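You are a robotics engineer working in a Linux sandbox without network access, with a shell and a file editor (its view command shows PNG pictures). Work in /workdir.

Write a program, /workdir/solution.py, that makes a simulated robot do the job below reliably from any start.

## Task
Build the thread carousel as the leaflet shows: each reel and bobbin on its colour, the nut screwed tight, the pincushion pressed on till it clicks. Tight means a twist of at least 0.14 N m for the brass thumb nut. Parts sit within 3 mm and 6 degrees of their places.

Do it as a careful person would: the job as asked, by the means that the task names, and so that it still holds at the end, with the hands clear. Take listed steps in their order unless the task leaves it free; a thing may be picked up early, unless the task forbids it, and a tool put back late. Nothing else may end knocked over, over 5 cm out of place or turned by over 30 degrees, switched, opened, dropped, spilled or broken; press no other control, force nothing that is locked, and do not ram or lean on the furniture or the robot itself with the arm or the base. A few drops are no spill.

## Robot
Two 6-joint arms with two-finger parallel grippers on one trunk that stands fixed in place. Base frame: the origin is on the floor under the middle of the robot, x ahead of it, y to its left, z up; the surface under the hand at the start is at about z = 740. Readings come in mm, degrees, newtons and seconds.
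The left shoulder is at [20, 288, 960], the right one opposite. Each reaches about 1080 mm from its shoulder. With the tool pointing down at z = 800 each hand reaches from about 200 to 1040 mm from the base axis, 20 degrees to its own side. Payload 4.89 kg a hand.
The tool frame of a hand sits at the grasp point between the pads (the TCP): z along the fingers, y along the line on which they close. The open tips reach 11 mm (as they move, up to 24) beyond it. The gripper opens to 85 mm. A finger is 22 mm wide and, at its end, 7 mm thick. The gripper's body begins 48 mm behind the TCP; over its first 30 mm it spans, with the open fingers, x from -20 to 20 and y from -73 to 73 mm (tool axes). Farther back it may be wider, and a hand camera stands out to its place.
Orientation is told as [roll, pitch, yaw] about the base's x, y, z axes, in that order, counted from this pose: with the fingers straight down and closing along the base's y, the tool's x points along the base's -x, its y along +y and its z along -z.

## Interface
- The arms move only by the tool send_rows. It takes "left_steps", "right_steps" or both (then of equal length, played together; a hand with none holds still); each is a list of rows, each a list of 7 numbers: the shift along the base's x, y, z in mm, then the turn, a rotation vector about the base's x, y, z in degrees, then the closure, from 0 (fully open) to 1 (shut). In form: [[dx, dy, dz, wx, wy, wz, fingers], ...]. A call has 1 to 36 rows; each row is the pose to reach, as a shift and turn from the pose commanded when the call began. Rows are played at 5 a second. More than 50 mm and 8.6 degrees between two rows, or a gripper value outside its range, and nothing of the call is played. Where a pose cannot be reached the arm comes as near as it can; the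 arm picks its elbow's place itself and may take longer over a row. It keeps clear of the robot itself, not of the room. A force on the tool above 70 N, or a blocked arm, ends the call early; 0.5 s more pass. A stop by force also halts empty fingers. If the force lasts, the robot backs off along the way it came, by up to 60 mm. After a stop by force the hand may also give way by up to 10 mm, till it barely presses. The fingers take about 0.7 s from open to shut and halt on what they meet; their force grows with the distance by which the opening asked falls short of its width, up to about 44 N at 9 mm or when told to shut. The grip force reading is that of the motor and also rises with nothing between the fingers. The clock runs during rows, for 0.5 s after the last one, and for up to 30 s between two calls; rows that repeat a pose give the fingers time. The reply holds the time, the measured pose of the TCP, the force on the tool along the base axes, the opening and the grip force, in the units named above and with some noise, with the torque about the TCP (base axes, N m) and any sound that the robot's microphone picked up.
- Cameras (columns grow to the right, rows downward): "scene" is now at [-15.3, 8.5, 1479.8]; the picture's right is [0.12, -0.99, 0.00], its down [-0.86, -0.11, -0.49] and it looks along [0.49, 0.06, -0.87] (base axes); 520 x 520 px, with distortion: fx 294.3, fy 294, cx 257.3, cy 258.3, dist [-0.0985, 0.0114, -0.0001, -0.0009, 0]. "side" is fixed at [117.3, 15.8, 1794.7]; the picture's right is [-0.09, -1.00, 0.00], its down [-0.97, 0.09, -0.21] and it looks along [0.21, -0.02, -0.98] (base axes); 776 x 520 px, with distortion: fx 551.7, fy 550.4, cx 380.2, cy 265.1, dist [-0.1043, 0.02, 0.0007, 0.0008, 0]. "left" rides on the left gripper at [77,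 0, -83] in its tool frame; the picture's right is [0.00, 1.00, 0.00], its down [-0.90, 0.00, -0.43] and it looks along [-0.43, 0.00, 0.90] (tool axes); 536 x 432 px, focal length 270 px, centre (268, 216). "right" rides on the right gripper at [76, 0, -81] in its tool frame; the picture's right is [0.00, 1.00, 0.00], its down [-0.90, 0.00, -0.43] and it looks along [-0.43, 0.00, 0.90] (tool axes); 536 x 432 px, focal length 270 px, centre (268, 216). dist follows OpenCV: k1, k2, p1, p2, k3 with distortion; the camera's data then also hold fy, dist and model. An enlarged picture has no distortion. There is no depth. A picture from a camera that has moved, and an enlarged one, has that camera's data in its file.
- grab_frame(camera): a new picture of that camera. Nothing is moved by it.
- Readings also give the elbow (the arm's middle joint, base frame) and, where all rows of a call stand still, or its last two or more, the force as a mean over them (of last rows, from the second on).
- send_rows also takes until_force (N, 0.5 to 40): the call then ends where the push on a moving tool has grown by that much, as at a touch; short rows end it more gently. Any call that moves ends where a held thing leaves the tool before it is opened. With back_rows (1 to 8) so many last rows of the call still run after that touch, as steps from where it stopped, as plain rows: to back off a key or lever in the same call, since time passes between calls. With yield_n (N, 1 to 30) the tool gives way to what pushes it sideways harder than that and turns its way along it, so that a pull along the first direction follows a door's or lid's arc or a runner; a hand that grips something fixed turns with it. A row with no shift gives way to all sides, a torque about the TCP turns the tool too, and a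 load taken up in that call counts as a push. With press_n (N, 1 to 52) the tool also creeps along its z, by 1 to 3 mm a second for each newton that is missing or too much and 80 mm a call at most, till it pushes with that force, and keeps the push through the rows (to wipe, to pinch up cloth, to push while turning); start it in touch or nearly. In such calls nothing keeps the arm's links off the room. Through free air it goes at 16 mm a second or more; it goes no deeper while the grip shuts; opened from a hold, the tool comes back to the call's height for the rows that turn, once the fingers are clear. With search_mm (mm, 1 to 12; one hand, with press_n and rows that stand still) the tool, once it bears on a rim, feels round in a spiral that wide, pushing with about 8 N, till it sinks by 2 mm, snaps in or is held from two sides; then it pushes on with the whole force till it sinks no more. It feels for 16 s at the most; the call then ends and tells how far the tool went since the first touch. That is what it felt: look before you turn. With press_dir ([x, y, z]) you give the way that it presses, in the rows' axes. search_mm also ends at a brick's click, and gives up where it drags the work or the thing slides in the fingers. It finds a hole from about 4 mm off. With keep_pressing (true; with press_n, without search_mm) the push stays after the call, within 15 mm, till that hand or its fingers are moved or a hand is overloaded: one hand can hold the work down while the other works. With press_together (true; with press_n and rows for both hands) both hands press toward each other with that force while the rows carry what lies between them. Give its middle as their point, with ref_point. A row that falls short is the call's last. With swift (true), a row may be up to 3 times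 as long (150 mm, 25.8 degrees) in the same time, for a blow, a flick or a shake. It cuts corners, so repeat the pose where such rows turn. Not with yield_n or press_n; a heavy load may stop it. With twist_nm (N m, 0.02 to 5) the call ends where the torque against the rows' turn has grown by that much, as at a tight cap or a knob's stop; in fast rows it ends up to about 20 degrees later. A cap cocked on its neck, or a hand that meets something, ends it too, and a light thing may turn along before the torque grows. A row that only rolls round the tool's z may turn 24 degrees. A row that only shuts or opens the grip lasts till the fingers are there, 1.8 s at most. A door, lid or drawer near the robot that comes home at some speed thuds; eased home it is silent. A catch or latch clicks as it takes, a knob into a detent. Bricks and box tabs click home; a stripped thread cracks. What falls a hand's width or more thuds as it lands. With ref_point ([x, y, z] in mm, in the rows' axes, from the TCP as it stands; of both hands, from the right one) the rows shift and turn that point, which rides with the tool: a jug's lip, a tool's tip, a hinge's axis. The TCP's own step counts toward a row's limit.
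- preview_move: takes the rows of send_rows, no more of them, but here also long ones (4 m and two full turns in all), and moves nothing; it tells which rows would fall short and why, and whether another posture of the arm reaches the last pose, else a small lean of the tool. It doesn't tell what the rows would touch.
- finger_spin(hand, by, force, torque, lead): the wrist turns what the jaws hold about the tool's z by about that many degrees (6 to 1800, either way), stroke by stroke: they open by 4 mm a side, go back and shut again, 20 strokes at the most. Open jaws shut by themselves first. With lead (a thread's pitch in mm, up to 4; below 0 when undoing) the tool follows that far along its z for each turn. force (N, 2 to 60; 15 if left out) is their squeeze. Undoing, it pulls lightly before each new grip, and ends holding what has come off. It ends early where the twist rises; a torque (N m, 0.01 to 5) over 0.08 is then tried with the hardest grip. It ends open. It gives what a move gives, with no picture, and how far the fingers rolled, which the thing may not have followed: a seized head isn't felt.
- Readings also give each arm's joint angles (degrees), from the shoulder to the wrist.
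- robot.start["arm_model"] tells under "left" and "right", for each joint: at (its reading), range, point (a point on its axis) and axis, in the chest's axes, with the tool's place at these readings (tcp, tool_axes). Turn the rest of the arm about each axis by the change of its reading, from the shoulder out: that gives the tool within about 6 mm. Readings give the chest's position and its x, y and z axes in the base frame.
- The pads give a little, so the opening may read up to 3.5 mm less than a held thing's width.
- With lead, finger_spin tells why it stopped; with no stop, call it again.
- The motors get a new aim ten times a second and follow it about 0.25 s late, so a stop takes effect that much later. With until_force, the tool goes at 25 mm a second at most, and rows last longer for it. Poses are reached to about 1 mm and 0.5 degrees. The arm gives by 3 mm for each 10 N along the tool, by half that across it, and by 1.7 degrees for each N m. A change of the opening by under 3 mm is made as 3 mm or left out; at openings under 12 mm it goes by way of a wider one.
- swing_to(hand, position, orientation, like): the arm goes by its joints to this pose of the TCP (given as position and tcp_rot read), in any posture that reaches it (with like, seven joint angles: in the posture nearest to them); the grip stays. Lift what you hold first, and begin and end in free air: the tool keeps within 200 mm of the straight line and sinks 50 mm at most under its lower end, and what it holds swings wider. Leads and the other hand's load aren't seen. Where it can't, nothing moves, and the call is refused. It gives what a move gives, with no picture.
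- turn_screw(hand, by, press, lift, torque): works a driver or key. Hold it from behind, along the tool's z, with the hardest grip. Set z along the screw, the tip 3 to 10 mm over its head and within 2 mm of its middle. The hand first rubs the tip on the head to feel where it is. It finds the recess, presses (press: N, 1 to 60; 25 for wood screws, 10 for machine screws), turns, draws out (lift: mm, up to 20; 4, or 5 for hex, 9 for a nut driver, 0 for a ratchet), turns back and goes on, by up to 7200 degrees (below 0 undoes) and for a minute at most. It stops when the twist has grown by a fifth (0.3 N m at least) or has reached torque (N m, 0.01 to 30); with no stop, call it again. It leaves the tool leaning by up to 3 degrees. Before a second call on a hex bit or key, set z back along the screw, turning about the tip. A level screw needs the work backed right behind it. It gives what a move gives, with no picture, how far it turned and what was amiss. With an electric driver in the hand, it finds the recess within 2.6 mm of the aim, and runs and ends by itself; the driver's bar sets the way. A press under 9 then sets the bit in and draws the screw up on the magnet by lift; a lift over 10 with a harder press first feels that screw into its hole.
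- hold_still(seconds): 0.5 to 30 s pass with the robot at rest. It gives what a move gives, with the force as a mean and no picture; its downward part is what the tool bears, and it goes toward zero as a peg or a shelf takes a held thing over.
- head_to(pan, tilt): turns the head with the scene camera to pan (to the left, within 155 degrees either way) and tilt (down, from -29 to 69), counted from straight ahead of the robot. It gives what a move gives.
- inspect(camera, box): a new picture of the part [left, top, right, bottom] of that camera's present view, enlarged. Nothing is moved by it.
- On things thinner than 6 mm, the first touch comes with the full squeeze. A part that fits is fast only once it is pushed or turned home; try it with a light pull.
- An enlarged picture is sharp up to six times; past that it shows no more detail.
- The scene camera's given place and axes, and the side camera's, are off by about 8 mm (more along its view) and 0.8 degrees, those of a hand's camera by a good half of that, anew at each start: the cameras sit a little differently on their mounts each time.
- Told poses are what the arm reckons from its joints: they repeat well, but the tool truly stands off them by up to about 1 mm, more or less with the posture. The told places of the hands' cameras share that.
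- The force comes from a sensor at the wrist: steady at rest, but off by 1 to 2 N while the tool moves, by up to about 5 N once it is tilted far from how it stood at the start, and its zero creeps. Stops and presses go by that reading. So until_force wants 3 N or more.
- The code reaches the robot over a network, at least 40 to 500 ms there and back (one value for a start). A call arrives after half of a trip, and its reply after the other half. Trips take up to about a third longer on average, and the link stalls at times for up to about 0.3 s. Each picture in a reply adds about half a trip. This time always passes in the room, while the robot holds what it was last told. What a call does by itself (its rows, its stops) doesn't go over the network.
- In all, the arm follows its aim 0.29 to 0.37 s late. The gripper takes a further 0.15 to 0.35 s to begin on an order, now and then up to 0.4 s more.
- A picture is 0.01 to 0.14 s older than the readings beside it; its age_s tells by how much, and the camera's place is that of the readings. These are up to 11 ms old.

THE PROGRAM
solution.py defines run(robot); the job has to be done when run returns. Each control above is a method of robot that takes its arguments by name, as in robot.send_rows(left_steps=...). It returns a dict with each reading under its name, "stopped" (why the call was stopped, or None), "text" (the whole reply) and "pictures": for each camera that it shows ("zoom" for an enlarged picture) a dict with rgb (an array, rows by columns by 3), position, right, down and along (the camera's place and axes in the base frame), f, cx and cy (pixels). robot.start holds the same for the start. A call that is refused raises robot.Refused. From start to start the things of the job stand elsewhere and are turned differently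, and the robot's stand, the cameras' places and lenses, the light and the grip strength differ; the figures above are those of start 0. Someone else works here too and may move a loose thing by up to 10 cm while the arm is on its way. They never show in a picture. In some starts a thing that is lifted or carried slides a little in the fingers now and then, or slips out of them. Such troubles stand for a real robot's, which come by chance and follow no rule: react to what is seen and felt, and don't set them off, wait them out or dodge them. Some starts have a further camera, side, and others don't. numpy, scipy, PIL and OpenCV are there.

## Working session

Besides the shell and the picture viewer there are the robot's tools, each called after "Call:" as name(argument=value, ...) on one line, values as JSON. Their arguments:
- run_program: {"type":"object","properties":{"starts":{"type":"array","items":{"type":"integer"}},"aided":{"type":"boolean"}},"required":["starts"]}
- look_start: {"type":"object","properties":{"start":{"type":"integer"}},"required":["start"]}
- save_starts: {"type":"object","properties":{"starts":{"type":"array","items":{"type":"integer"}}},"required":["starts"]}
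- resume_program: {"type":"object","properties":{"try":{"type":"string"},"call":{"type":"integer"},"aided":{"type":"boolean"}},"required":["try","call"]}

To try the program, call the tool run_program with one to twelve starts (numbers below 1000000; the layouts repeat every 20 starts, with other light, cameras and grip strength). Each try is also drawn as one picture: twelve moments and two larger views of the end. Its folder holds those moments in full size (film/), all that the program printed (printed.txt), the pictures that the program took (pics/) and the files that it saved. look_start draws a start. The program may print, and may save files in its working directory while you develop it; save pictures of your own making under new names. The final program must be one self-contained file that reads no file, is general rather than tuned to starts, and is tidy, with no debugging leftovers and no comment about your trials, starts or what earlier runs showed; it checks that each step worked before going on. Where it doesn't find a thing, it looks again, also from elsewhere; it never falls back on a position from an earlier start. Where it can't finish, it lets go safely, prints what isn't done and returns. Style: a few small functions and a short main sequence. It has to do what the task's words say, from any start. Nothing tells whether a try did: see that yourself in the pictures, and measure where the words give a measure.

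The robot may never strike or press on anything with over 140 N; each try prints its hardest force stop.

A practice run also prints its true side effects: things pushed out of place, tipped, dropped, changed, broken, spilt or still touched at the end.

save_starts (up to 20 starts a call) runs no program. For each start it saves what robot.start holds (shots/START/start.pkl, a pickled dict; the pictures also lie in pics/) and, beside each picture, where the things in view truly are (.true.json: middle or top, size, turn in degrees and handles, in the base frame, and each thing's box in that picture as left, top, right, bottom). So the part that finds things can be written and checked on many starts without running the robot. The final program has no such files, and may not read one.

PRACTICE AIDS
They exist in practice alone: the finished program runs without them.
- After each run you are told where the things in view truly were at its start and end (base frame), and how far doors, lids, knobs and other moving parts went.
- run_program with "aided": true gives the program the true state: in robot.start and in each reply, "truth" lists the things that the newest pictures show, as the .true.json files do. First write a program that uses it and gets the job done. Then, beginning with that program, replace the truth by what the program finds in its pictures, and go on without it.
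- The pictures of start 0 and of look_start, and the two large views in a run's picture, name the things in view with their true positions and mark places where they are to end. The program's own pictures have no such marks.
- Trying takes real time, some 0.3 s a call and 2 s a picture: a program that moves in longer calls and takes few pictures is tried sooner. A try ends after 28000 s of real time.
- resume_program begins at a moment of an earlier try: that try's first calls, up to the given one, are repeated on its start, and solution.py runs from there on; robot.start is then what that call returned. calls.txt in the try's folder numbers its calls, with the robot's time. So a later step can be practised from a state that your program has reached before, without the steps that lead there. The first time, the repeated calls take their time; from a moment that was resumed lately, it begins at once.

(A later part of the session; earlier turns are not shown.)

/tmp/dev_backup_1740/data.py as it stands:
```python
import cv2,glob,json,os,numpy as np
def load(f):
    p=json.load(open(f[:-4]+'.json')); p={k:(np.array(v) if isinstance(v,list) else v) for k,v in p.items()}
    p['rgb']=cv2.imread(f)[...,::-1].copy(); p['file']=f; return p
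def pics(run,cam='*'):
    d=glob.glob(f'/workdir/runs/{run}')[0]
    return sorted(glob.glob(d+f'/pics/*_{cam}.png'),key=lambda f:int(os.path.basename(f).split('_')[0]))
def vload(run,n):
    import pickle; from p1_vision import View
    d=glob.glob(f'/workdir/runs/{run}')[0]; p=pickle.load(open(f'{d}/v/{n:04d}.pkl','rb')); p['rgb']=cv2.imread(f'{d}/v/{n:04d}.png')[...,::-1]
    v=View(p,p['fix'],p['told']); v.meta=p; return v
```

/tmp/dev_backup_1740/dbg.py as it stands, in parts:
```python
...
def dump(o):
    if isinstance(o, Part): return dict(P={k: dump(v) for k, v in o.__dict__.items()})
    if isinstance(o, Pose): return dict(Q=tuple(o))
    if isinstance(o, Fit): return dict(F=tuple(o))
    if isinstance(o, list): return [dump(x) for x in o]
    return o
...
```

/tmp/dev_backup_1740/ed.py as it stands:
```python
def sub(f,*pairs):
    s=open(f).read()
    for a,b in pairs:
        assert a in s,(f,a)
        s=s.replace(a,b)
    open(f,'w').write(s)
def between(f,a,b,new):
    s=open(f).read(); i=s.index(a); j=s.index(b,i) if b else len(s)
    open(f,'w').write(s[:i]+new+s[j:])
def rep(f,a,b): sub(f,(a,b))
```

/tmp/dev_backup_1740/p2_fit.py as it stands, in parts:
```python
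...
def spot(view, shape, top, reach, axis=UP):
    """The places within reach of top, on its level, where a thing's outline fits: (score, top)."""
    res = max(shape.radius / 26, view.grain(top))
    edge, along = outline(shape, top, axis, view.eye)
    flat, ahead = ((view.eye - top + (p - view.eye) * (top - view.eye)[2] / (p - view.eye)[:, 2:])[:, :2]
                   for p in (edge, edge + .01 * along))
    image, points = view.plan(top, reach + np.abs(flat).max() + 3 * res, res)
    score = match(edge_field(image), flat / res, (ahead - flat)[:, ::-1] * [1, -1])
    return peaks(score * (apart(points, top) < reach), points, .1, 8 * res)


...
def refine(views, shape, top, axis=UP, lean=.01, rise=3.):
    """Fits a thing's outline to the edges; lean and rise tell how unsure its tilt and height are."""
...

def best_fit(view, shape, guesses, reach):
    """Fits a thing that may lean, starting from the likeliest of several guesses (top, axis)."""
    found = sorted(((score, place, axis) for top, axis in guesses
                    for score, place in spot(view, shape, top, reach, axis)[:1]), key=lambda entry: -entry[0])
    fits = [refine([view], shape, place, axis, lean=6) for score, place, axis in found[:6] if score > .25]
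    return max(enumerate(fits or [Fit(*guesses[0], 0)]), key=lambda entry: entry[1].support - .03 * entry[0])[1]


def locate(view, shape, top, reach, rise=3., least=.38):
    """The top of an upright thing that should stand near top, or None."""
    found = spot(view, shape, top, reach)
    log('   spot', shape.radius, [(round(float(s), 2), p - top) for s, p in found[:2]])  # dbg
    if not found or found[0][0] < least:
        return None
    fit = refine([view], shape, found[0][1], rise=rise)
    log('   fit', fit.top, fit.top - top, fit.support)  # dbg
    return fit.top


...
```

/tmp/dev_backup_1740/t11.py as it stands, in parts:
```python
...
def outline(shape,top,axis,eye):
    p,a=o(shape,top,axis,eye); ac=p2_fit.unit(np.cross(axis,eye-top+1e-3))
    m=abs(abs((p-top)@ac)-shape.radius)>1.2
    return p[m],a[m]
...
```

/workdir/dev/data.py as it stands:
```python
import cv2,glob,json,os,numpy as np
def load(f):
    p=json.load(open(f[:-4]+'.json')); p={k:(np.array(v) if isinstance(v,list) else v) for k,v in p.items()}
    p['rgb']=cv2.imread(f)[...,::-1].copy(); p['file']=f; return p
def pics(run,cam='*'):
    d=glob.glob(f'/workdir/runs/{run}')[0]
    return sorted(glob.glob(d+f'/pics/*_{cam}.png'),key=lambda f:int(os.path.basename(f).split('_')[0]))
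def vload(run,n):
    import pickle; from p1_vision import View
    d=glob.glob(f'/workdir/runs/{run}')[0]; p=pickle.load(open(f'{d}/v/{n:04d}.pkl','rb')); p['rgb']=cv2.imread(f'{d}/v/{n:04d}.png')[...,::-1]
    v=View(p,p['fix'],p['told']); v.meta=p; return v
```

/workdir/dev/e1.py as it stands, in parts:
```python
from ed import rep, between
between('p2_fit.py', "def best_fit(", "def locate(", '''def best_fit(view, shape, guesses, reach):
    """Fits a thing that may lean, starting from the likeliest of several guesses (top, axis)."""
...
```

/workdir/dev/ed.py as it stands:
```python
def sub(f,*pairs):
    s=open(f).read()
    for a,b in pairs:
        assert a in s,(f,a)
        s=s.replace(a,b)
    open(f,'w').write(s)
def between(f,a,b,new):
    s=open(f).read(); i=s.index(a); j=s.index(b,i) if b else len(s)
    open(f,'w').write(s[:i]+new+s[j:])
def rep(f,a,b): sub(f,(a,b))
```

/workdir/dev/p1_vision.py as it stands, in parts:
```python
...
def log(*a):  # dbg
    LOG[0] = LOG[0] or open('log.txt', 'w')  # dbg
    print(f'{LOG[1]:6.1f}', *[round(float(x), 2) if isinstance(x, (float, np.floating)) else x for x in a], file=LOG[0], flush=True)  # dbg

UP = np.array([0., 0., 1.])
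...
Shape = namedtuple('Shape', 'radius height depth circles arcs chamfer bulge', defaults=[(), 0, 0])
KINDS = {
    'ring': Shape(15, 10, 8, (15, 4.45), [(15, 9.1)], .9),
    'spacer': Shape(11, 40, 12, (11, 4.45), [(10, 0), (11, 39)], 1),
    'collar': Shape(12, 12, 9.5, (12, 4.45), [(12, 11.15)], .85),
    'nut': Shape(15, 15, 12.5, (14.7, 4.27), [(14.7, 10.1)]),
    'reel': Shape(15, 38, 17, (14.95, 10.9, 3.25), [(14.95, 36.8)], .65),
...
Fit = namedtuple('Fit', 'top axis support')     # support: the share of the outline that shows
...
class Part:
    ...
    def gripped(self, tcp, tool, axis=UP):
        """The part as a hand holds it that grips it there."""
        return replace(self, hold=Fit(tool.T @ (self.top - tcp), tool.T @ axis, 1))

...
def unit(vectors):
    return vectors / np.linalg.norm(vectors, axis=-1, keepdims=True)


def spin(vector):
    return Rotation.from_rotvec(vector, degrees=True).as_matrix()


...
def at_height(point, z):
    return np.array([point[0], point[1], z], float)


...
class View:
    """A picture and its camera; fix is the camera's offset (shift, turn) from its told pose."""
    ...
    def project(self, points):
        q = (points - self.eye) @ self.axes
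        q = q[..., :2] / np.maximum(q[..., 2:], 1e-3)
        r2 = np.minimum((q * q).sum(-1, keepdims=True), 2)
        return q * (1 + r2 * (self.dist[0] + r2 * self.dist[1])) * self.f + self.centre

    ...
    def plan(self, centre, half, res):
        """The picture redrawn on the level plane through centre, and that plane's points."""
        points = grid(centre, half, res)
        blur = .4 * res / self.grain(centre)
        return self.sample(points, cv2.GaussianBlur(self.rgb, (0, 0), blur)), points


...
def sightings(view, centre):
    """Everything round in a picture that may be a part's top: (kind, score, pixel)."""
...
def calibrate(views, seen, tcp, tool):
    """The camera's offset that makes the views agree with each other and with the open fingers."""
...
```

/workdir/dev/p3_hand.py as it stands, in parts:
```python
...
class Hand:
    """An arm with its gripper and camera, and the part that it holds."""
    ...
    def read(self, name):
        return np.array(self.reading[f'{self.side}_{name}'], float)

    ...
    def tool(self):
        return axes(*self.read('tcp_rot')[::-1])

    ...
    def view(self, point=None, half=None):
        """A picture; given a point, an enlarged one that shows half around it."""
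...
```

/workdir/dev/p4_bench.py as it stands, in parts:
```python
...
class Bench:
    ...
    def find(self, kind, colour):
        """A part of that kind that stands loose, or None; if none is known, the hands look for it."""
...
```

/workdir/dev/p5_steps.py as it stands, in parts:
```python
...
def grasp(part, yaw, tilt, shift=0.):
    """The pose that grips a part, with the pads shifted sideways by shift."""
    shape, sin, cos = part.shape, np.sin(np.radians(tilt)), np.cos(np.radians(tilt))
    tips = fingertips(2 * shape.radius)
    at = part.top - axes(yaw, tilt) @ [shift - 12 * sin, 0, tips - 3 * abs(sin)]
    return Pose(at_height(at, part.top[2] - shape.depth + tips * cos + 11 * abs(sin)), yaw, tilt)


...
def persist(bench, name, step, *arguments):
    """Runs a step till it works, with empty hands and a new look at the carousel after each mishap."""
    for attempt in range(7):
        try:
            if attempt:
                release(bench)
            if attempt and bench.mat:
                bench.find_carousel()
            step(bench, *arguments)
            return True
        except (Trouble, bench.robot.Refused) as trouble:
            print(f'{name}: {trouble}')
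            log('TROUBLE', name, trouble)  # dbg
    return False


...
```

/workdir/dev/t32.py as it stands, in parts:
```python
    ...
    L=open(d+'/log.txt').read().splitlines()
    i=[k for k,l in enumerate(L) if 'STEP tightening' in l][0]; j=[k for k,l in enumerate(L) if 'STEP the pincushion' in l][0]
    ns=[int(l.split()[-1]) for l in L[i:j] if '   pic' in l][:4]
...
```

```bash
cd /workdir/dev; cat > t33.py <<'E'
import pickle,numpy as np,cv2
import p1_vision,p2_fit,p3_hand
for m in (p1_vision,p2_fit,p3_hand): m.log=print
from p5_steps import *
import data
class R: start=pickle.load(open('/workdir/shots/80/start.pkl','rb'))
h=Hand(R,'right'); d='/workdir/runs/029_start80/pics/'
def ld(n,fix=np.zeros(6)):
    p=data.load(d+n+'.png'); v=View(p,fix)
    u,_,vt=np.linalg.svd(v.told[1]@h.mount[1].T); tool=u@vt; return v,v.told[0]-tool@h.mount[0],tool
V=[ld(n) for n in ('015_right','013_right','010_right','007_right')]
views=[v[0] for v in V]; c=np.array([396,-175,740.])
fix=calibrate(views,[sightings(v,c) for v in views],*V[0][1:])
v7,tcp7,tool7=ld('607_zoom',fix); v,tcp,tool=ld('613_zoom',fix)
top0=tcp7-(12.5+22)*UP; top0[2]=760
top0=locate(v7,KINDS['nut'],top0,6,.3)
part=Part('nut',top0); at=at_height(tcp7,tcp7[2]-34.5); part=part.gripped(grasp(part,-80,0).at,tool7); print(part.hold)
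top,axis=tcp+tool@part.hold.top,tool@part.hold.axis
S=KINDS['nut']
print(spot(v,S,top,16,axis)[:3],top)
f1=best_fit(v,S,[(top,axis)],16); print(f1,tool.T@(f1.top-tcp))
f2=best_fit(v,S,[(top+r*UP,spin(l*tool[:,1])@axis) for r in range(-12,13,4) for l in range(-48,49,6)],16); print(f2,tool.T@(f2.top-tcp))
im=np.ascontiguousarray(cv2.resize(v.rgb[...,::-1].astype(np.uint8),None,fx=2,fy=2))
for f,col in ((f1,(0,0,255)),(f2,(255,0,0))):
    for p in v.project(outline(S,f.top,f.axis,v.eye)[0]): cv2.circle(im,tuple((2*p+.5).round().astype(int)),2,col,-1)
cv2.imwrite('/tmp/o.png',im)
pickle.dump((v.rgb,v.f,v.centre,v.told,fix,tcp,tool,tuple(part.hold)),open('/tmp/case80.pkl','wb'))
E
python3 t33.py
```

```text
calib [-0.87 -4.78  3.92 -0.05  0.06 -0.5 ] 16 0.139410907999541 [-0.01 -0.    0.07 -0.07]
   spot 15 [(0.67, array([-0.45,  0.52,  0.  ])), (0.12, array([-2.68,  5.01,  0.  ]))]
   fit [484.97 -69.72 760.1 ] [-0.43  0.54  0.1 ] 0.7567673
Fit(top=array([ 0.02, -0.02, 11.05]), axis=array([-0.,  0., -1.]), support=1)
[(np.float32(0.3908227), array([484.81, -70.38, 969.05])), (np.float32(0.17538366), array([488.26, -80.24, 969.05])), (np.float32(0.14750747), array([481.2 , -80.13, 969.05]))] [484.8  -70.29 969.05]
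Fit(top=array([484.69, -69.62, 969.89]), axis=array([-0.  ,  0.01,  1.  ]), support=np.float32(0.6310814)) [ 0.71 -0.01 10.21]
Fit(top=array([486.79, -86.22, 976.31]), axis=array([ 0.  , -0.66,  0.75]), support=np.float32(0.85417545)) [-16.02  -0.89   3.83]
```

View /tmp/o.png

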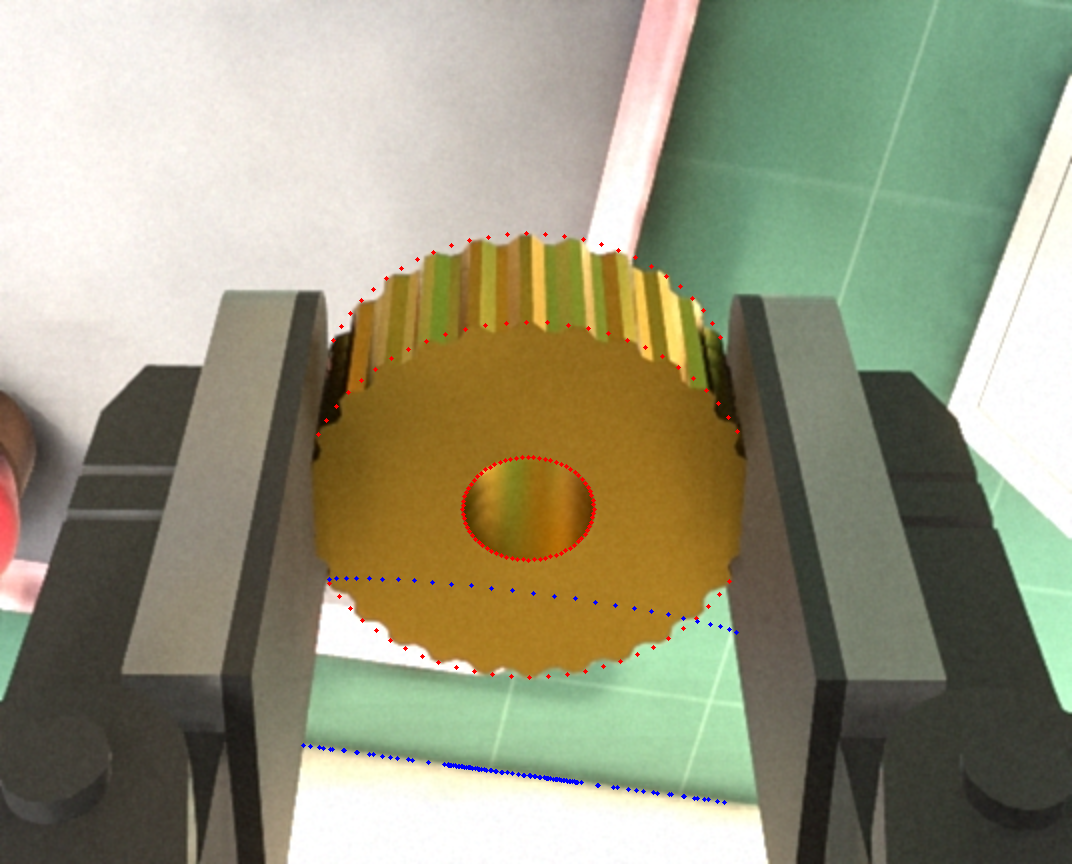

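```bash
cd /workdir/dev; cat > t34.py <<'E'
import os; os.environ['OMP_NUM_THREADS']='1'
import glob,re,pickle,numpy as np,sys,time
from p5_steps import *
from data import vload
from multiprocessing import Pool
cv2.setNumThreads(1)
def job(a):
    run,n=a; v=vload(run,n); m=v.meta; tcp,tool=m['tcp'],m['tool']; S=KINDS[m['kind']]
    top,axis=tcp+tool@m['hold'][0],tool@m['hold'][1]
    f1=best_fit(v,S,[(top,axis)],16); f2=None
    if f1.support<.75: f2=best_fit(v,S,[(top+r*UP,spin(l*tool[:,1])@axis) for r in range(-12,13,4) for l in range(-48,49,6)],16)
    d=lambda f:f and (f.support,np.degrees(np.arccos(min(1,f.axis@axis))),np.linalg.norm(f.top-top),unit(v.eye-f.top)@f.axis)
    return run,n,m['kind'],d(f1),d(f2)
J=[]
for d in sorted(glob.glob('/workdir/runs/0[12]*')):
    if int(d.split('/')[-1][:3])<19 or not os.path.exists(d+'/log.txt'): continue
    for n,s in re.findall(r'pic (\d+)\n(?:.*wide.*\n)?.*? hold [a-z ]+ [0-9.]+ .* ([0-9.]+)\n',open(d+'/log.txt').read()):
        if float(s)<.76 or len(J)%50==0: J.append((os.path.basename(d),int(n)))
print(len(J),flush=True)
with Pool(2) as p: R=p.map(job,J,4)
pickle.dump(R,open(sys.argv[1],'wb'))
print('min cos of first fits',sorted((round(r[3][3],2),r[2]) for r in R)[:8])
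for r in sorted(R,key=lambda r:r[2]):
    if r[4] and (r[4][0]>r[3][0]+.08 or r[3][0]<.52): print(r[0],r[1],r[2],np.array(r[3]),np.array(r[4]))
E
time python3 t34.py /tmp/wide_old.pkl
```

```text
383
Still running in the background as job /tmp/bash_jobs.1000/69a38d5dc19e (pid 9490).
```

```bash
cat /tmp/bash_jobs.1000/69a38d5dc19e/stdout | cut -c1-150 | awk '$3!="pincushion" || ++n<25'; cat /tmp/bash_jobs.1000/69a38d5dc19e/stderr | tail -5; grep -c pincushion /tmp/bash_jobs.1000/69a38d5dc19e/stdout
```

```text
383
min cos of first fits [(np.float64(0.53), 'reel'), (np.float64(0.54), 'bobbin'), (np.float64(0.6), 'collar'), (np.float64(0.68), 'pincushion'), (np.fl
019_start10 415 bobbin [0.54 2.12 2.83 0.96] [ 0.9  46.07  3.12  0.87]
019_start10 420 bobbin [0.51 0.54 0.18 0.95] [ 0.89 46.21  0.36  0.87]
019_start10 425 bobbin [0.55 3.75 0.19 0.93] [ 0.9  46.73  0.26  0.87]
019_start10 430 bobbin [0.51 2.49 0.73 0.95] [ 0.89 50.43  0.17  0.87]
019_start10 435 bobbin [0.52 1.53 0.3  0.94] [ 0.89 48.06  0.8   0.87]
019_start10 440 bobbin [0.53 1.8  0.11 0.93] [ 0.89 49.31  0.54  0.87]
019_start10 445 bobbin [0.5  0.72 0.2  0.93] [ 0.88 51.04  0.39  0.87]
019_start10 488 bobbin [0.54 4.51 3.25 0.93] [ 0.9  45.89  3.18  0.88]
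019_start10 493 bobbin [0.51 1.27 0.87 0.92] [ 0.88 50.24  0.53  0.88]
019_start10 498 bobbin [0.5  0.94 0.38 0.93] [ 0.88 51.07  1.39  0.88]
019_start10 503 bobbin [0.51 1.06 0.24 0.92] [ 0.89 50.13  1.    0.88]
019_start10 508 bobbin [0.5  0.89 0.23 0.93] [ 0.87 51.04  1.25  0.88]
019_start10 513 bobbin [0.51 0.78 0.38 0.92] [ 0.88 50.16  1.02  0.88]
019_start10 518 bobbin [0.52 0.44 0.17 0.93] [ 0.86 50.89  1.39  0.88]
019_start10 561 bobbin [0.49 1.52 3.46 0.95] [ 0.87 46.25  3.14  0.87]
019_start10 566 bobbin [0.53 1.6  0.98 0.94] [ 0.9  47.74  1.09  0.87]
019_start10 571 bobbin [0.48 1.19 0.32 0.94] [ 0.87 48.69  0.2   0.87]
019_start10 576 bobbin [0.51 1.69 0.79 0.93] [ 0.88 49.5   0.29  0.87]
019_start10 581 bobbin [0.51 0.94 0.58 0.92] [ 0.86 50.96  0.59  0.87]
019_start10 586 bobbin [0.51 0.84 0.38 0.92] [ 0.86 51.87  1.16  0.87]
019_start10 591 bobbin [0.52 0.55 0.4  0.91] [ 0.86 52.32  1.51  0.87]
019_start2 312 bobbin [0.43 1.11 3.54 0.96] [ 0.94 48.37  3.12  0.83]
026_start62 414 bobbin [0.74 0.47 0.14 0.95] [0.84 0.83 0.46 0.95]
020_start25 461 collar [0.74 0.79 0.57 0.74] [0.86 0.3  0.17 0.73]
024_start50 67 large turntable [0.56 2.31 4.03 0.96] [0.72 1.08 7.27 0.97]
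020_start28 484 nut [0.69 0.18 0.15 0.79] [ 0.84 45.05 16.34 -0.  ]
020_start28 489 nut [0.71 0.04 0.   0.79] [ 0.83 44.86 17.21 -0.  ]
020_start32 493 nut [0.7  0.5  0.39 0.78] [ 0.85 44.04 14.47  0.  ]
020_start34 489 nut [0.74 0.29 0.19 0.81] [ 0.83 48.34 12.51 -0.  ]
020_start38 477 nut [0.7  0.78 0.31 0.79] [ 0.83 46.05 11.9   0.  ]
020_start38 484 nut [0.7  0.15 0.04 0.79] [ 0.83 47.05 13.1   0.  ]
020_start38 489 nut [0.7  0.07 0.09 0.79] [ 0.86 46.86 13.2  -0.  ]
020_start39 479 nut [0.68 0.76 0.53 0.81] [ 0.77 45.23 19.34  0.  ]
024_start43 509 nut [0.71 0.03 0.05 0.77] [ 0.82 45.92 10.82  0.  ]
024_start47 490 nut [0.7  1.34 2.13 0.81] [ 0.79 44.4  18.76 -0.  ]
024_start51 488 nut [0.69 0.48 0.04 0.78] [ 0.78 46.27 12.9   0.  ]
025_start11 224 nut [0.46 0.42 2.56 0.78] [0.47 0.75 2.75 0.78]
025_start7 172 nut [0.69 0.25 3.   0.76] [ 0.85 41.59 16.94  0.  ]
026_start53 555 nut [0.65 0.38 0.66 0.8 ] [ 0.78 42.65 19.37 -0.  ]
019_start11 531 pincushion [0.62 1.5  1.34 0.75] [0.74 5.   2.39 0.67]
019_start11 538 pincushion [0.57 1.13 0.61 0.77] [0.72 6.15 1.39 0.67]
019_start2 564 pincushion [0.65 0.14 0.11 0.78] [0.77 4.7  1.43 0.72]
019_start3 545 pincushion [0.64 0.33 0.35 0.75] [0.74 5.85 1.42 0.68]
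019_start4 565 pincushion [0.63 0.24 0.18 0.76] [0.72 6.25 1.5  0.68]
019_start4 575 pincushion [0.65 0.53 0.1  0.76] [0.78 5.06 1.37 0.69]
019_start4 585 pincushion [0.62 0.54 0.16 0.76] [0.75 6.55 1.65 0.68]
019_start7 570 pincushion [0.62 0.25 0.1  0.76] [0.73 5.61 1.37 0.69]
019_start9 569 pincushion [0.71 0.12 0.11 0.78] [0.8  4.54 1.39 0.72]
020_start32 562 pincushion [0.62 0.42 0.36 0.77] [0.75 6.54 1.76 0.69]
020_start34 543 pincushion [0.64 0.86 0.85 0.76] [0.76 4.11 1.9  0.69]
020_start34 550 pincushion [0.69 0.57 0.25 0.76] [0.77 5.42 1.41 0.69]
020_start38 546 pincushion [0.64 0.61 0.29 0.76] [0.8  5.07 1.46 0.7 ]
020_start39 542 pincushion [0.74 1.41 1.55 0.8 ] [0.83 3.42 2.76 0.74]
022_start1 47 pincushion [0.68 1.29 0.6  0.77] [0.77 3.41 1.48 0.72]
023_start1 47 pincushion [0.68 1.43 1.18 0.78] [0.81 3.71 2.16 0.72]
024_start43 560 pincushion [0.66 0.93 1.94 0.75] [0.8  3.98 2.77 0.69]
024_start43 567 pincushion [0.65 0.08 0.1  0.75] [0.74 4.99 1.21 0.69]
024_start44 556 pincushion [0.63 0.28 0.32 0.78] [0.72 6.28 1.79 0.7 ]
024_start45 539 pincushion [0.72 0.38 0.91 0.77] [0.82 3.65 1.79 0.72]
024_start45 546 pincushion [0.65 1.4  0.42 0.78] [0.82 4.37 1.14 0.72]
024_start46 537 pincushion [0.69 1.45 0.43 0.75] [0.79 4.8  1.8  0.66]
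024_start46 544 pincushion [0.63 0.35 0.63 0.74] [0.74 6.25 1.69 0.66]
024_start48 560 pincushion [0.64 0.88 0.38 0.78] [0.72 5.09 1.28 0.7 ]
020_start30 233 reel [0.49 0.88 4.   0.53] [0.82 2.6  3.22 0.48]
024_start49 40 ring [0.73 1.61 0.75 0.97] [0.9  0.64 2.57 0.98]
026_start58 42 ring [0.75 0.72 0.04 0.98] [0.86 2.96 1.94 0.99]
019_start10 309 small turntable [0.65 0.82 0.61 0.78] [0.75 2.98 1.73 0.74]
019_start6 291 small turntable [0.56 0.51 0.49 0.79] [0.68 2.96 2.33 0.75]
019_start6 298 small turntable [0.59 0.19 0.52 0.78] [0.69 3.58 2.47 0.75]
020_start37 302 small turntable [0.54 0.77 2.73 0.79] [0.63 0.21 3.91 0.78]

real	14m8.324s
user	27m19.989s
sys	0m26.597s
34
```

```bash
cd /workdir/dev; cat > t35.py <<'E'
from p5_steps import *
from data import vload
import re
L=open('/workdir/runs/026_start57/log.txt').read()
ns=[int(n) for n in re.findall(r'pic (\d+)\n(?:.*wide.*\n)?.*? hold pincushion',L)]; print(ns)
ims=[]
for run,n in [('024_start45',546),('026_start57',ns[1]),('026_start57',ns[2]),('019_start11',538)]:
    v=vload(run,n); m=v.meta; tcp,tool=m['tcp'],m['tool']; S=KINDS[m['kind']]
    top,axis=tcp+tool@m['hold'][0],tool@m['hold'][1]
    f1=best_fit(v,S,[(top,axis)],16); f2=best_fit(v,S,[(top+r*UP,spin(l*tool[:,1])@axis) for r in range(-12,13,4) for l in range(-48,49,6)],16)
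    im=np.ascontiguousarray(cv2.resize(v.rgb[...,::-1].astype(np.uint8),None,fx=1.5,fy=1.5))
    for f,col in ((f1,(0,255,255)),(f2,(255,0,0))):
        print(run,n,tool.T@(f.top-tcp),np.degrees(tool.T@f.axis)[:2],f.support)
        for p in v.project(outline(S,f.top,f.axis,v.eye)[0]): cv2.circle(im,tuple((1.5*p+.25).round().astype(int)),1,col,-1)
    ims.append(im)
cv2.imwrite('/tmp/o.png',np.vstack([np.hstack(ims[:2]),np.hstack(ims[2:])]))
E
python3 t35.py
```

```text
[588, 595, 600, 605, 610, 615, 620, 625, 651, 658]
024_start45 546 [0.21 0.2  4.87] [1.37 1.12] 0.6460835
024_start45 546 [-1.24 -0.08  4.81] [-3.92 -0.27] 0.82038766
026_start57 595 [0.11 0.12 4.14] [1.01 0.  ] 0.66444224
026_start57 595 [-1.15  0.1   3.9 ] [-3.96  0.56] 0.7010076
026_start57 600 [-0.62  0.44  2.52] [-4.05 -3.65] 0.70753455
026_start57 600 [-0.68  0.58  2.45] [-4.42 -2.84] 0.7708106
019_start11 538 [0.01 0.03 5.52] [ 2.22 -0.61] 0.5680464
019_start11 538 [-1.76  0.36  5.18] [-4.7   1.06] 0.72492707
```

View /tmp/o.png

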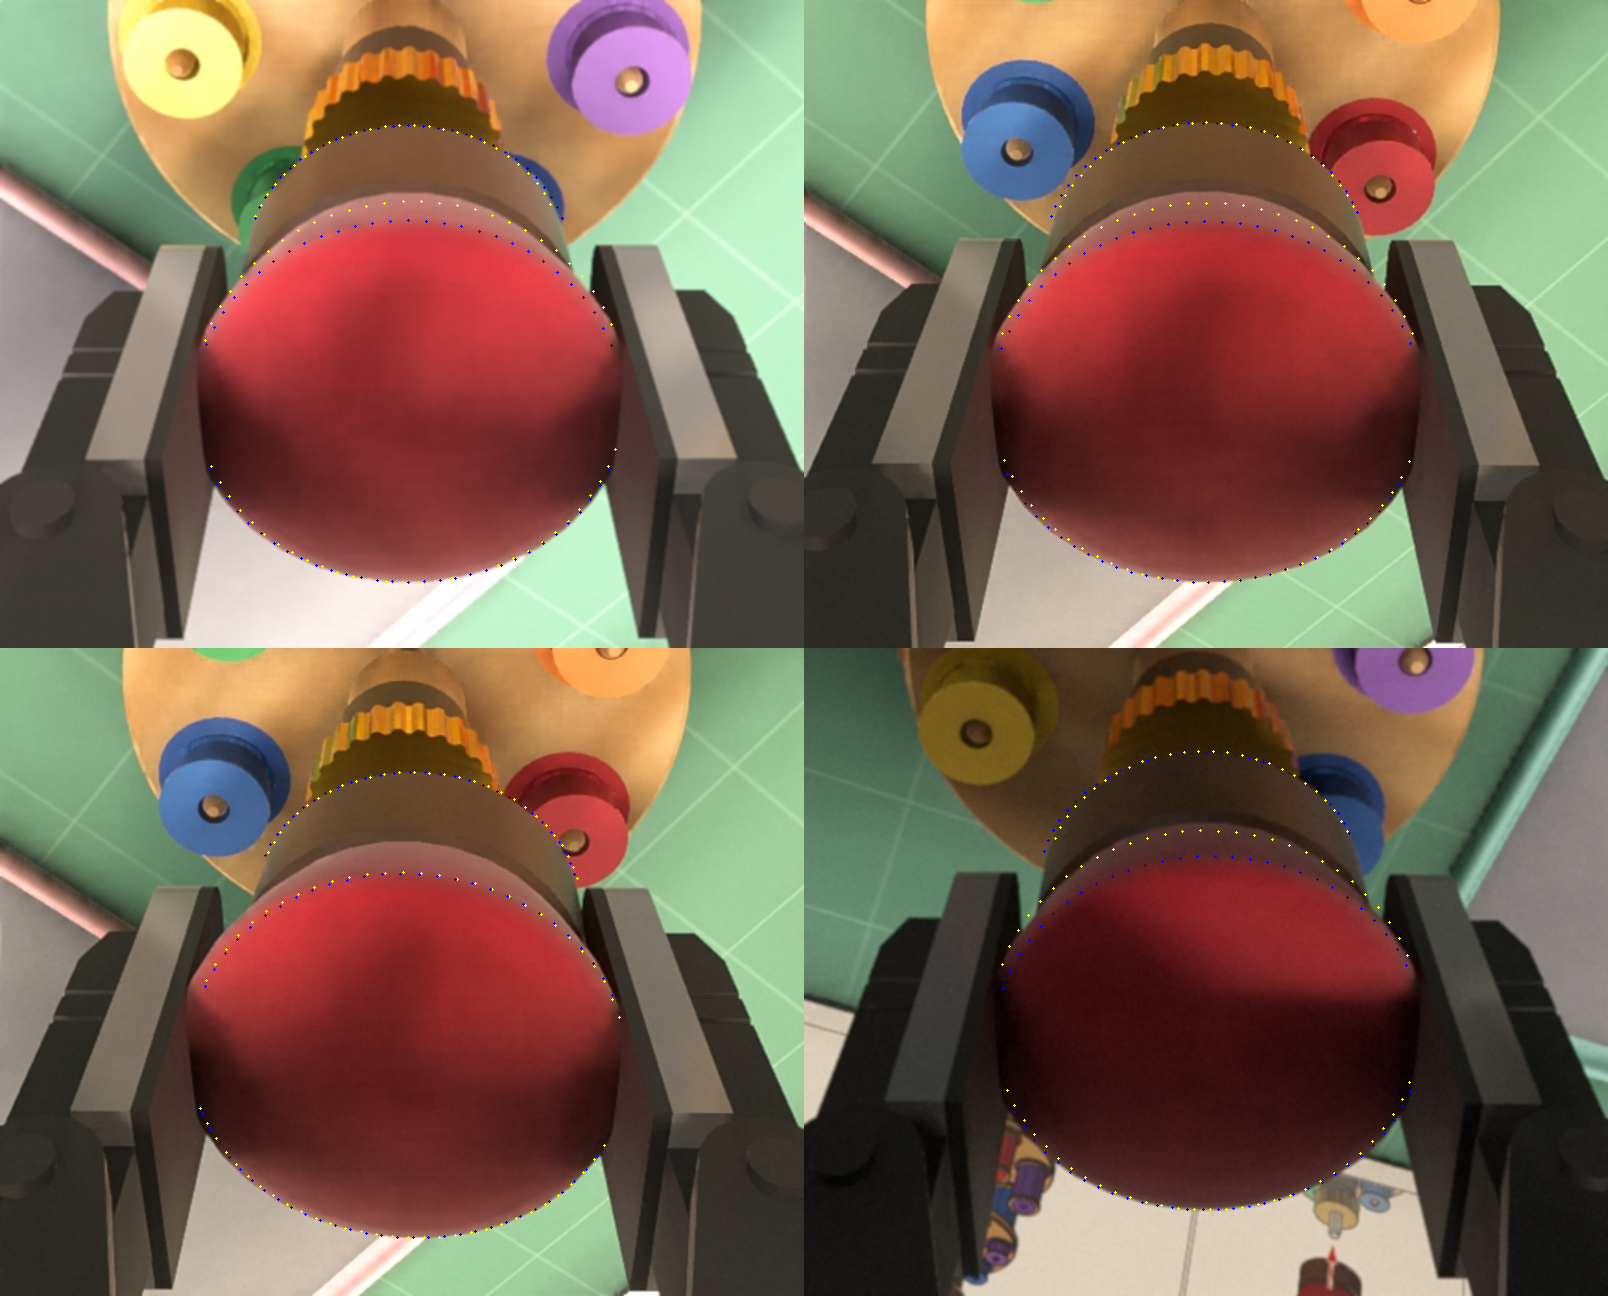

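```bash
cd /workdir/dev; cat > t36.py <<'E'
import os; os.environ['OMP_NUM_THREADS']='1'
from p5_steps import *
from data import vload
import re,glob,itertools
from multiprocessing import Pool
cv2.setNumThreads(1)
C=[]
for d in sorted(glob.glob('/workdir/runs/02[046]_start*')):
    L=open(d+'/log.txt').read()
    ns=re.findall(r'pic (\d+)\n(?:.*wide.*\n)?.*? hold pincushion',L)
    if ns: C.append(vload(os.path.basename(d),int(ns[0])))
    seg=L[L.find('STEP the pincushion'):] if 'STEP the pincushion' in L else ''
    if 'MISSED' in seg: print('missed in',d)
def job(p):
    b,c,dep=p; S=Shape(22.5,27,18,(22.5,),[(20,dep)],c,b); R=[]
    for v in C[::2]:
        m=v.meta; tcp,tool=m['tcp'],m['tool']; top,axis=tcp+tool@m['hold'][0],tool@m['hold'][1]
        f=best_fit(v,S,[(top,axis)],16); R.append([f.support,*(tool.T@(f.top-top)),np.degrees((tool.T@(f.axis-axis))[0])])
    return p,np.median(R,0),np.median(abs(R-np.median(R,0)),0)
with Pool(2) as P:
    for p,m,s in P.map(job,[(8,.7,26)]+list(itertools.product((9,10,11,12),(.7,1.2,1.7),(26,)))): print(p,m,s)
E
time python3 t36.py
```

```text
missed in /workdir/runs/026_start57
(8, 0.7, 26) [ 0.7  -0.17  0.01  0.78  0.99] [0.03 0.37 0.29 0.58 0.39]
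(9, 0.7, 26) [ 0.67 -0.04  0.08  1.36  2.03] [0.02 0.32 0.2  0.54 1.17]
(9, 1.2, 26) [ 0.68 -0.09  0.14  0.73  0.52] [0.01 0.48 0.27 0.52 0.49]
(9, 1.7, 26) [0.67 0.12 0.06 0.03 0.26] [0.01 0.45 0.27 0.59 0.4 ]
(10, 0.7, 26) [ 0.66 -0.36  0.17  1.86  2.98] [0.03 0.25 0.32 0.59 0.34]
(10, 1.2, 26) [ 0.68 -0.21  0.04  1.49  2.34] [0.03 0.25 0.24 0.54 0.4 ]
(10, 1.7, 26) [0.7  0.03 0.04 0.73 1.91] [0.01 0.37 0.31 0.53 0.31]
(11, 0.7, 26) [ 0.62 -0.1   0.08  1.76  2.75] [0.04 0.3  0.31 0.47 0.48]
(11, 1.2, 26) [ 0.68 -0.32  0.12  1.54  2.22] [0.01 0.27 0.28 0.61 0.3 ]
(11, 1.7, 26) [ 0.69 -0.28  0.17  1.12  1.54] [0.01 0.29 0.3  0.45 0.26]
(12, 0.7, 26) [ 0.6  -0.17  0.13  1.69  2.57] [0.04 0.45 0.3  0.56 0.35]
(12, 1.2, 26) [ 0.63 -0.29  0.18  1.62  1.85] [0.03 0.17 0.27 0.39 0.2 ]
(12, 1.7, 26) [ 0.69 -0.48  0.11  1.72  1.29] [0.02 0.28 0.27 0.52 0.14]
real	0m14.266s
user	0m26.602s
sys	0m0.222s
```

```bash
cd /workdir/dev; python3 - <<'E'
from ed import rep, between
between('p2_fit.py','def best_fit','def locate(','''def best_fit(view, shape, guesses, reach):
    """Fits a thing that may lean, starting from the likeliest of several guesses (top, axis). Its top
    has to face the camera, since circles seen edge-on would fit any straight line."""
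    def faces(top, axis):
        return unit(view.eye - top) @ axis > .3

    found = sorted(((score, place, axis) for top, axis in guesses if faces(top, axis)
                    for score, place in spot(view, shape, top, reach, axis)[:1]), key=lambda entry: -entry[0])
    fits = [refine([view], shape, place, axis, lean=6) for score, place, axis in found[:6] if score > .25]
    fits = [fit for fit in fits if faces(fit.top, fit.axis)] or [Fit(*guesses[0], 0)]
    return max(enumerate(fits), key=lambda entry: entry[1].support - .03 * entry[0])[1]


''')
rep('p2_fit.py','''    image, points = view.plan(top, reach + np.abs(flat).max() + 3 * res, res)
''','''    if np.abs(flat).max() > 600 * res:      # the camera is about level with it
        return []
    image, points = view.plan(top, reach + np.abs(flat).max() + 3 * res, res)
''')
rep('p5_steps.py',"        except (Trouble, bench.robot.Refused) as trouble:\n","        except Exception as trouble:    # also a refused call, or a picture that makes no sense\n")
E
python3 t33.py | tail -2
cat > t37.py <<'E'
import cv2,numpy as np,json,sys,data
ims=[]
for run in ('029_start80','029_start82'):
    fs=data.pics(run); P=[(f,json.load(open(f[:-4]+'.json'))) for f in fs]
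    # two look-downs of one part with a carousel look in between
    for i,(f,j) in enumerate(P):
        if 430<int(f.split('/')[-1].split('_')[0])<620: print(run[-2:],f.split('/')[-1],j['position'],np.round(j['along'],2))
E
python3 t37.py | awk '$4+0<-200 || /left|right/'; python3 - <<'E'
import json
for s in (0,2):
    for t in json.load(open(f'/workdir/shots/{s}/pics/000_scene.true.json')):
        t=t if isinstance(t,dict) else {}
        if any(k in t.get('name','') for k in ('blue plastic','bin','basket','foot','tray','box')): print(s,t)
E
```

```text
Fit(top=array([484.69, -69.62, 969.89]), axis=array([-0.  ,  0.01,  1.  ]), support=np.float32(0.6310814)) [ 0.71 -0.01 10.21]
Fit(top=array([484.69, -69.62, 969.89]), axis=array([-0.  ,  0.01,  1.  ]), support=np.float32(0.6310814)) [ 0.71 -0.01 10.21]
80 451_zoom.png [253.0, -256.7, 1063.8] [ 0.4  -0.15 -0.9 ]
80 455_zoom.png [211.4, -258.3, 911.2] [ 0.09  0.   -1.  ]
80 461_left.png [395.9, 103.5, 1063.0] [ 0.43  0.   -0.9 ]
80 465_right.png [304.9, -173.5, 1096.7] [ 0.21 -0.   -0.98]
80 467_right.png [338.7, -389.2, 1054.7] [ 0.17  0.6  -0.78]
80 469_right.png [333.8, -174.2, 1069.5] [ 0.43 -0.   -0.9 ]
80 471_right.png [342.4, 38.0, 1056.0] [ 0.16 -0.59 -0.79]
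80 501_zoom.png [411.1, -339.2, 1064.0] [ 0.37  0.21 -0.9 ]
80 505_zoom.png [345.6, -381.2, 882.6] [ 0.37  0.21 -0.9 ]
80 514_left.png [396.9, 103.7, 1063.3] [ 0.43  0.   -0.9 ]
80 517_zoom.png [411.8, -340.9, 1063.8] [ 0.43  0.   -0.9 ]
80 521_zoom.png [344.0, -304.3, 882.1] [ 0.38 -0.22 -0.9 ]
80 527_zoom.png [344.3, -304.2, 1064.2] [ 0.37 -0.22 -0.9 ]
82 433_zoom.png [294.6, -417.4, 1101.2] [ 0.04  0.09 -1.  ]
82 448_zoom.png [330.3, -208.3, 1063.1] [ 0.21  0.38 -0.9 ]
82 453_zoom.png [288.1, -278.6, 887.6] [ 0.21  0.38 -0.9 ]
82 459_zoom.png [287.4, -279.6, 1063.7] [ 0.21  0.38 -0.9 ]
82 481_zoom.png [413.4, -214.0, 888.0] [-0.22  0.37 -0.9 ]
82 487_zoom.png [413.1, -214.3, 1063.8] [-0.22  0.37 -0.9 ]
82 505_zoom.png [239.3, -212.7, 1063.3] [-0.43 -0.   -0.9 ]
82 510_zoom.png [177.0, -239.0, 887.2] [ 0.4   0.15 -0.9 ]
82 518_left.png [403.9, 30.3, 1063.1] [ 0.43  0.   -0.9 ]
82 521_zoom.png [249.0, -215.4, 1064.7] [ 0.43  0.   -0.9 ]
82 526_zoom.png [173.9, -225.9, 887.6] [ 0.43  0.08 -0.9 ]
82 532_zoom.png [173.9, -225.0, 1064.7] [ 0.42  0.07 -0.9 ]
82 549_zoom.png [258.3, -332.5, 1064.0] [-0.07  0.42 -0.9 ]
82 554_zoom.png [239.2, -373.0, 911.5] [ 0.05  0.08 -1.  ]
82 560_zoom.png [239.4, -372.9, 1101.3] [ 0.04  0.08 -1.  ]
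82 606_zoom.png [314.6, -321.4, 1064.6] [ 0.43  0.   -0.9 ]
82 611_zoom.png [269.7, -321.4, 912.5] [ 0.09  0.   -1.  ]
82 617_zoom.png [269.2, -320.4, 1101.2] [ 0.09  0.   -1.  ]
```

```bash
cd /workdir; python3 - <<'E'
import cv2,numpy as np
ims=[]
for r,n in [(80,'501_zoom'),(80,'505_zoom'),(80,'517_zoom'),(80,'521_zoom'),(82,'505_zoom'),(82,'510_zoom'),(82,'521_zoom'),(82,'526_zoom')]:
    im=cv2.resize(cv2.imread(f'runs/029_start{r}/pics/{n}.png'),(400,322)); cv2.putText(im,f'{r} {n}',(4,16),0,.55,(0,0,0),2); ims.append(im)
cv2.imwrite('/tmp/o.png',np.vstack([np.hstack(ims[:4]),np.hstack(ims[4:])]))
E
grep -h -B14 "TROUBLE.*touched" runs/02[046]_start*/log.txt | grep -E "TROUBLE|STOP|choose" | tail -12 | cut -c1-170
```

```text
 638.8    choose right 4.75 2.85 [426.7   41.39 880.03] 130.0 0.0
 638.8    choose right 4.92 2.2 [428.09  45.19 882.33] 70.0 20.0
 638.8    choose right 5.32 2.76 [422.72  42.1  882.33] -10.0 -20.0
 638.8    choose right 4.75 29.48 [ 453.92 -392.3   766.75] 80.0 0
 646.1   move right [ 453.67 -393.14  767.79] 80.0 0 err [0.33 0.04 9.01] [ 0.1  0.  -0.1] F [-0.8  1.4  0.2] w 29.1 STOP
 646.1 TROUBLE the yellow bobbin the hand touched something on its way down
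 666.5    choose right 4.87 2.85 [413.65 135.32 880.03] 100.0 0.0
 666.5    choose right 5.46 2.26 [412.95 139.3  882.33] 100.0 20.0
 666.5    choose right 5.81 2.39 [411.63 138.82 882.33] -60.0 -20.0
 666.5    choose right 4.87 14.1 [ 410.19 -341.29  766.91] 40.0 0
 673.5   move right [ 409.36 -341.99  767.11] 40.0 0 err [-0.06 -0.11  7.49] [ 0.1 -0.1  0.1] F [-0.5  0.9 -0.2] w 29.0 STOP
 673.5 TROUBLE the blue bobbin the hand touched something on its way down
```

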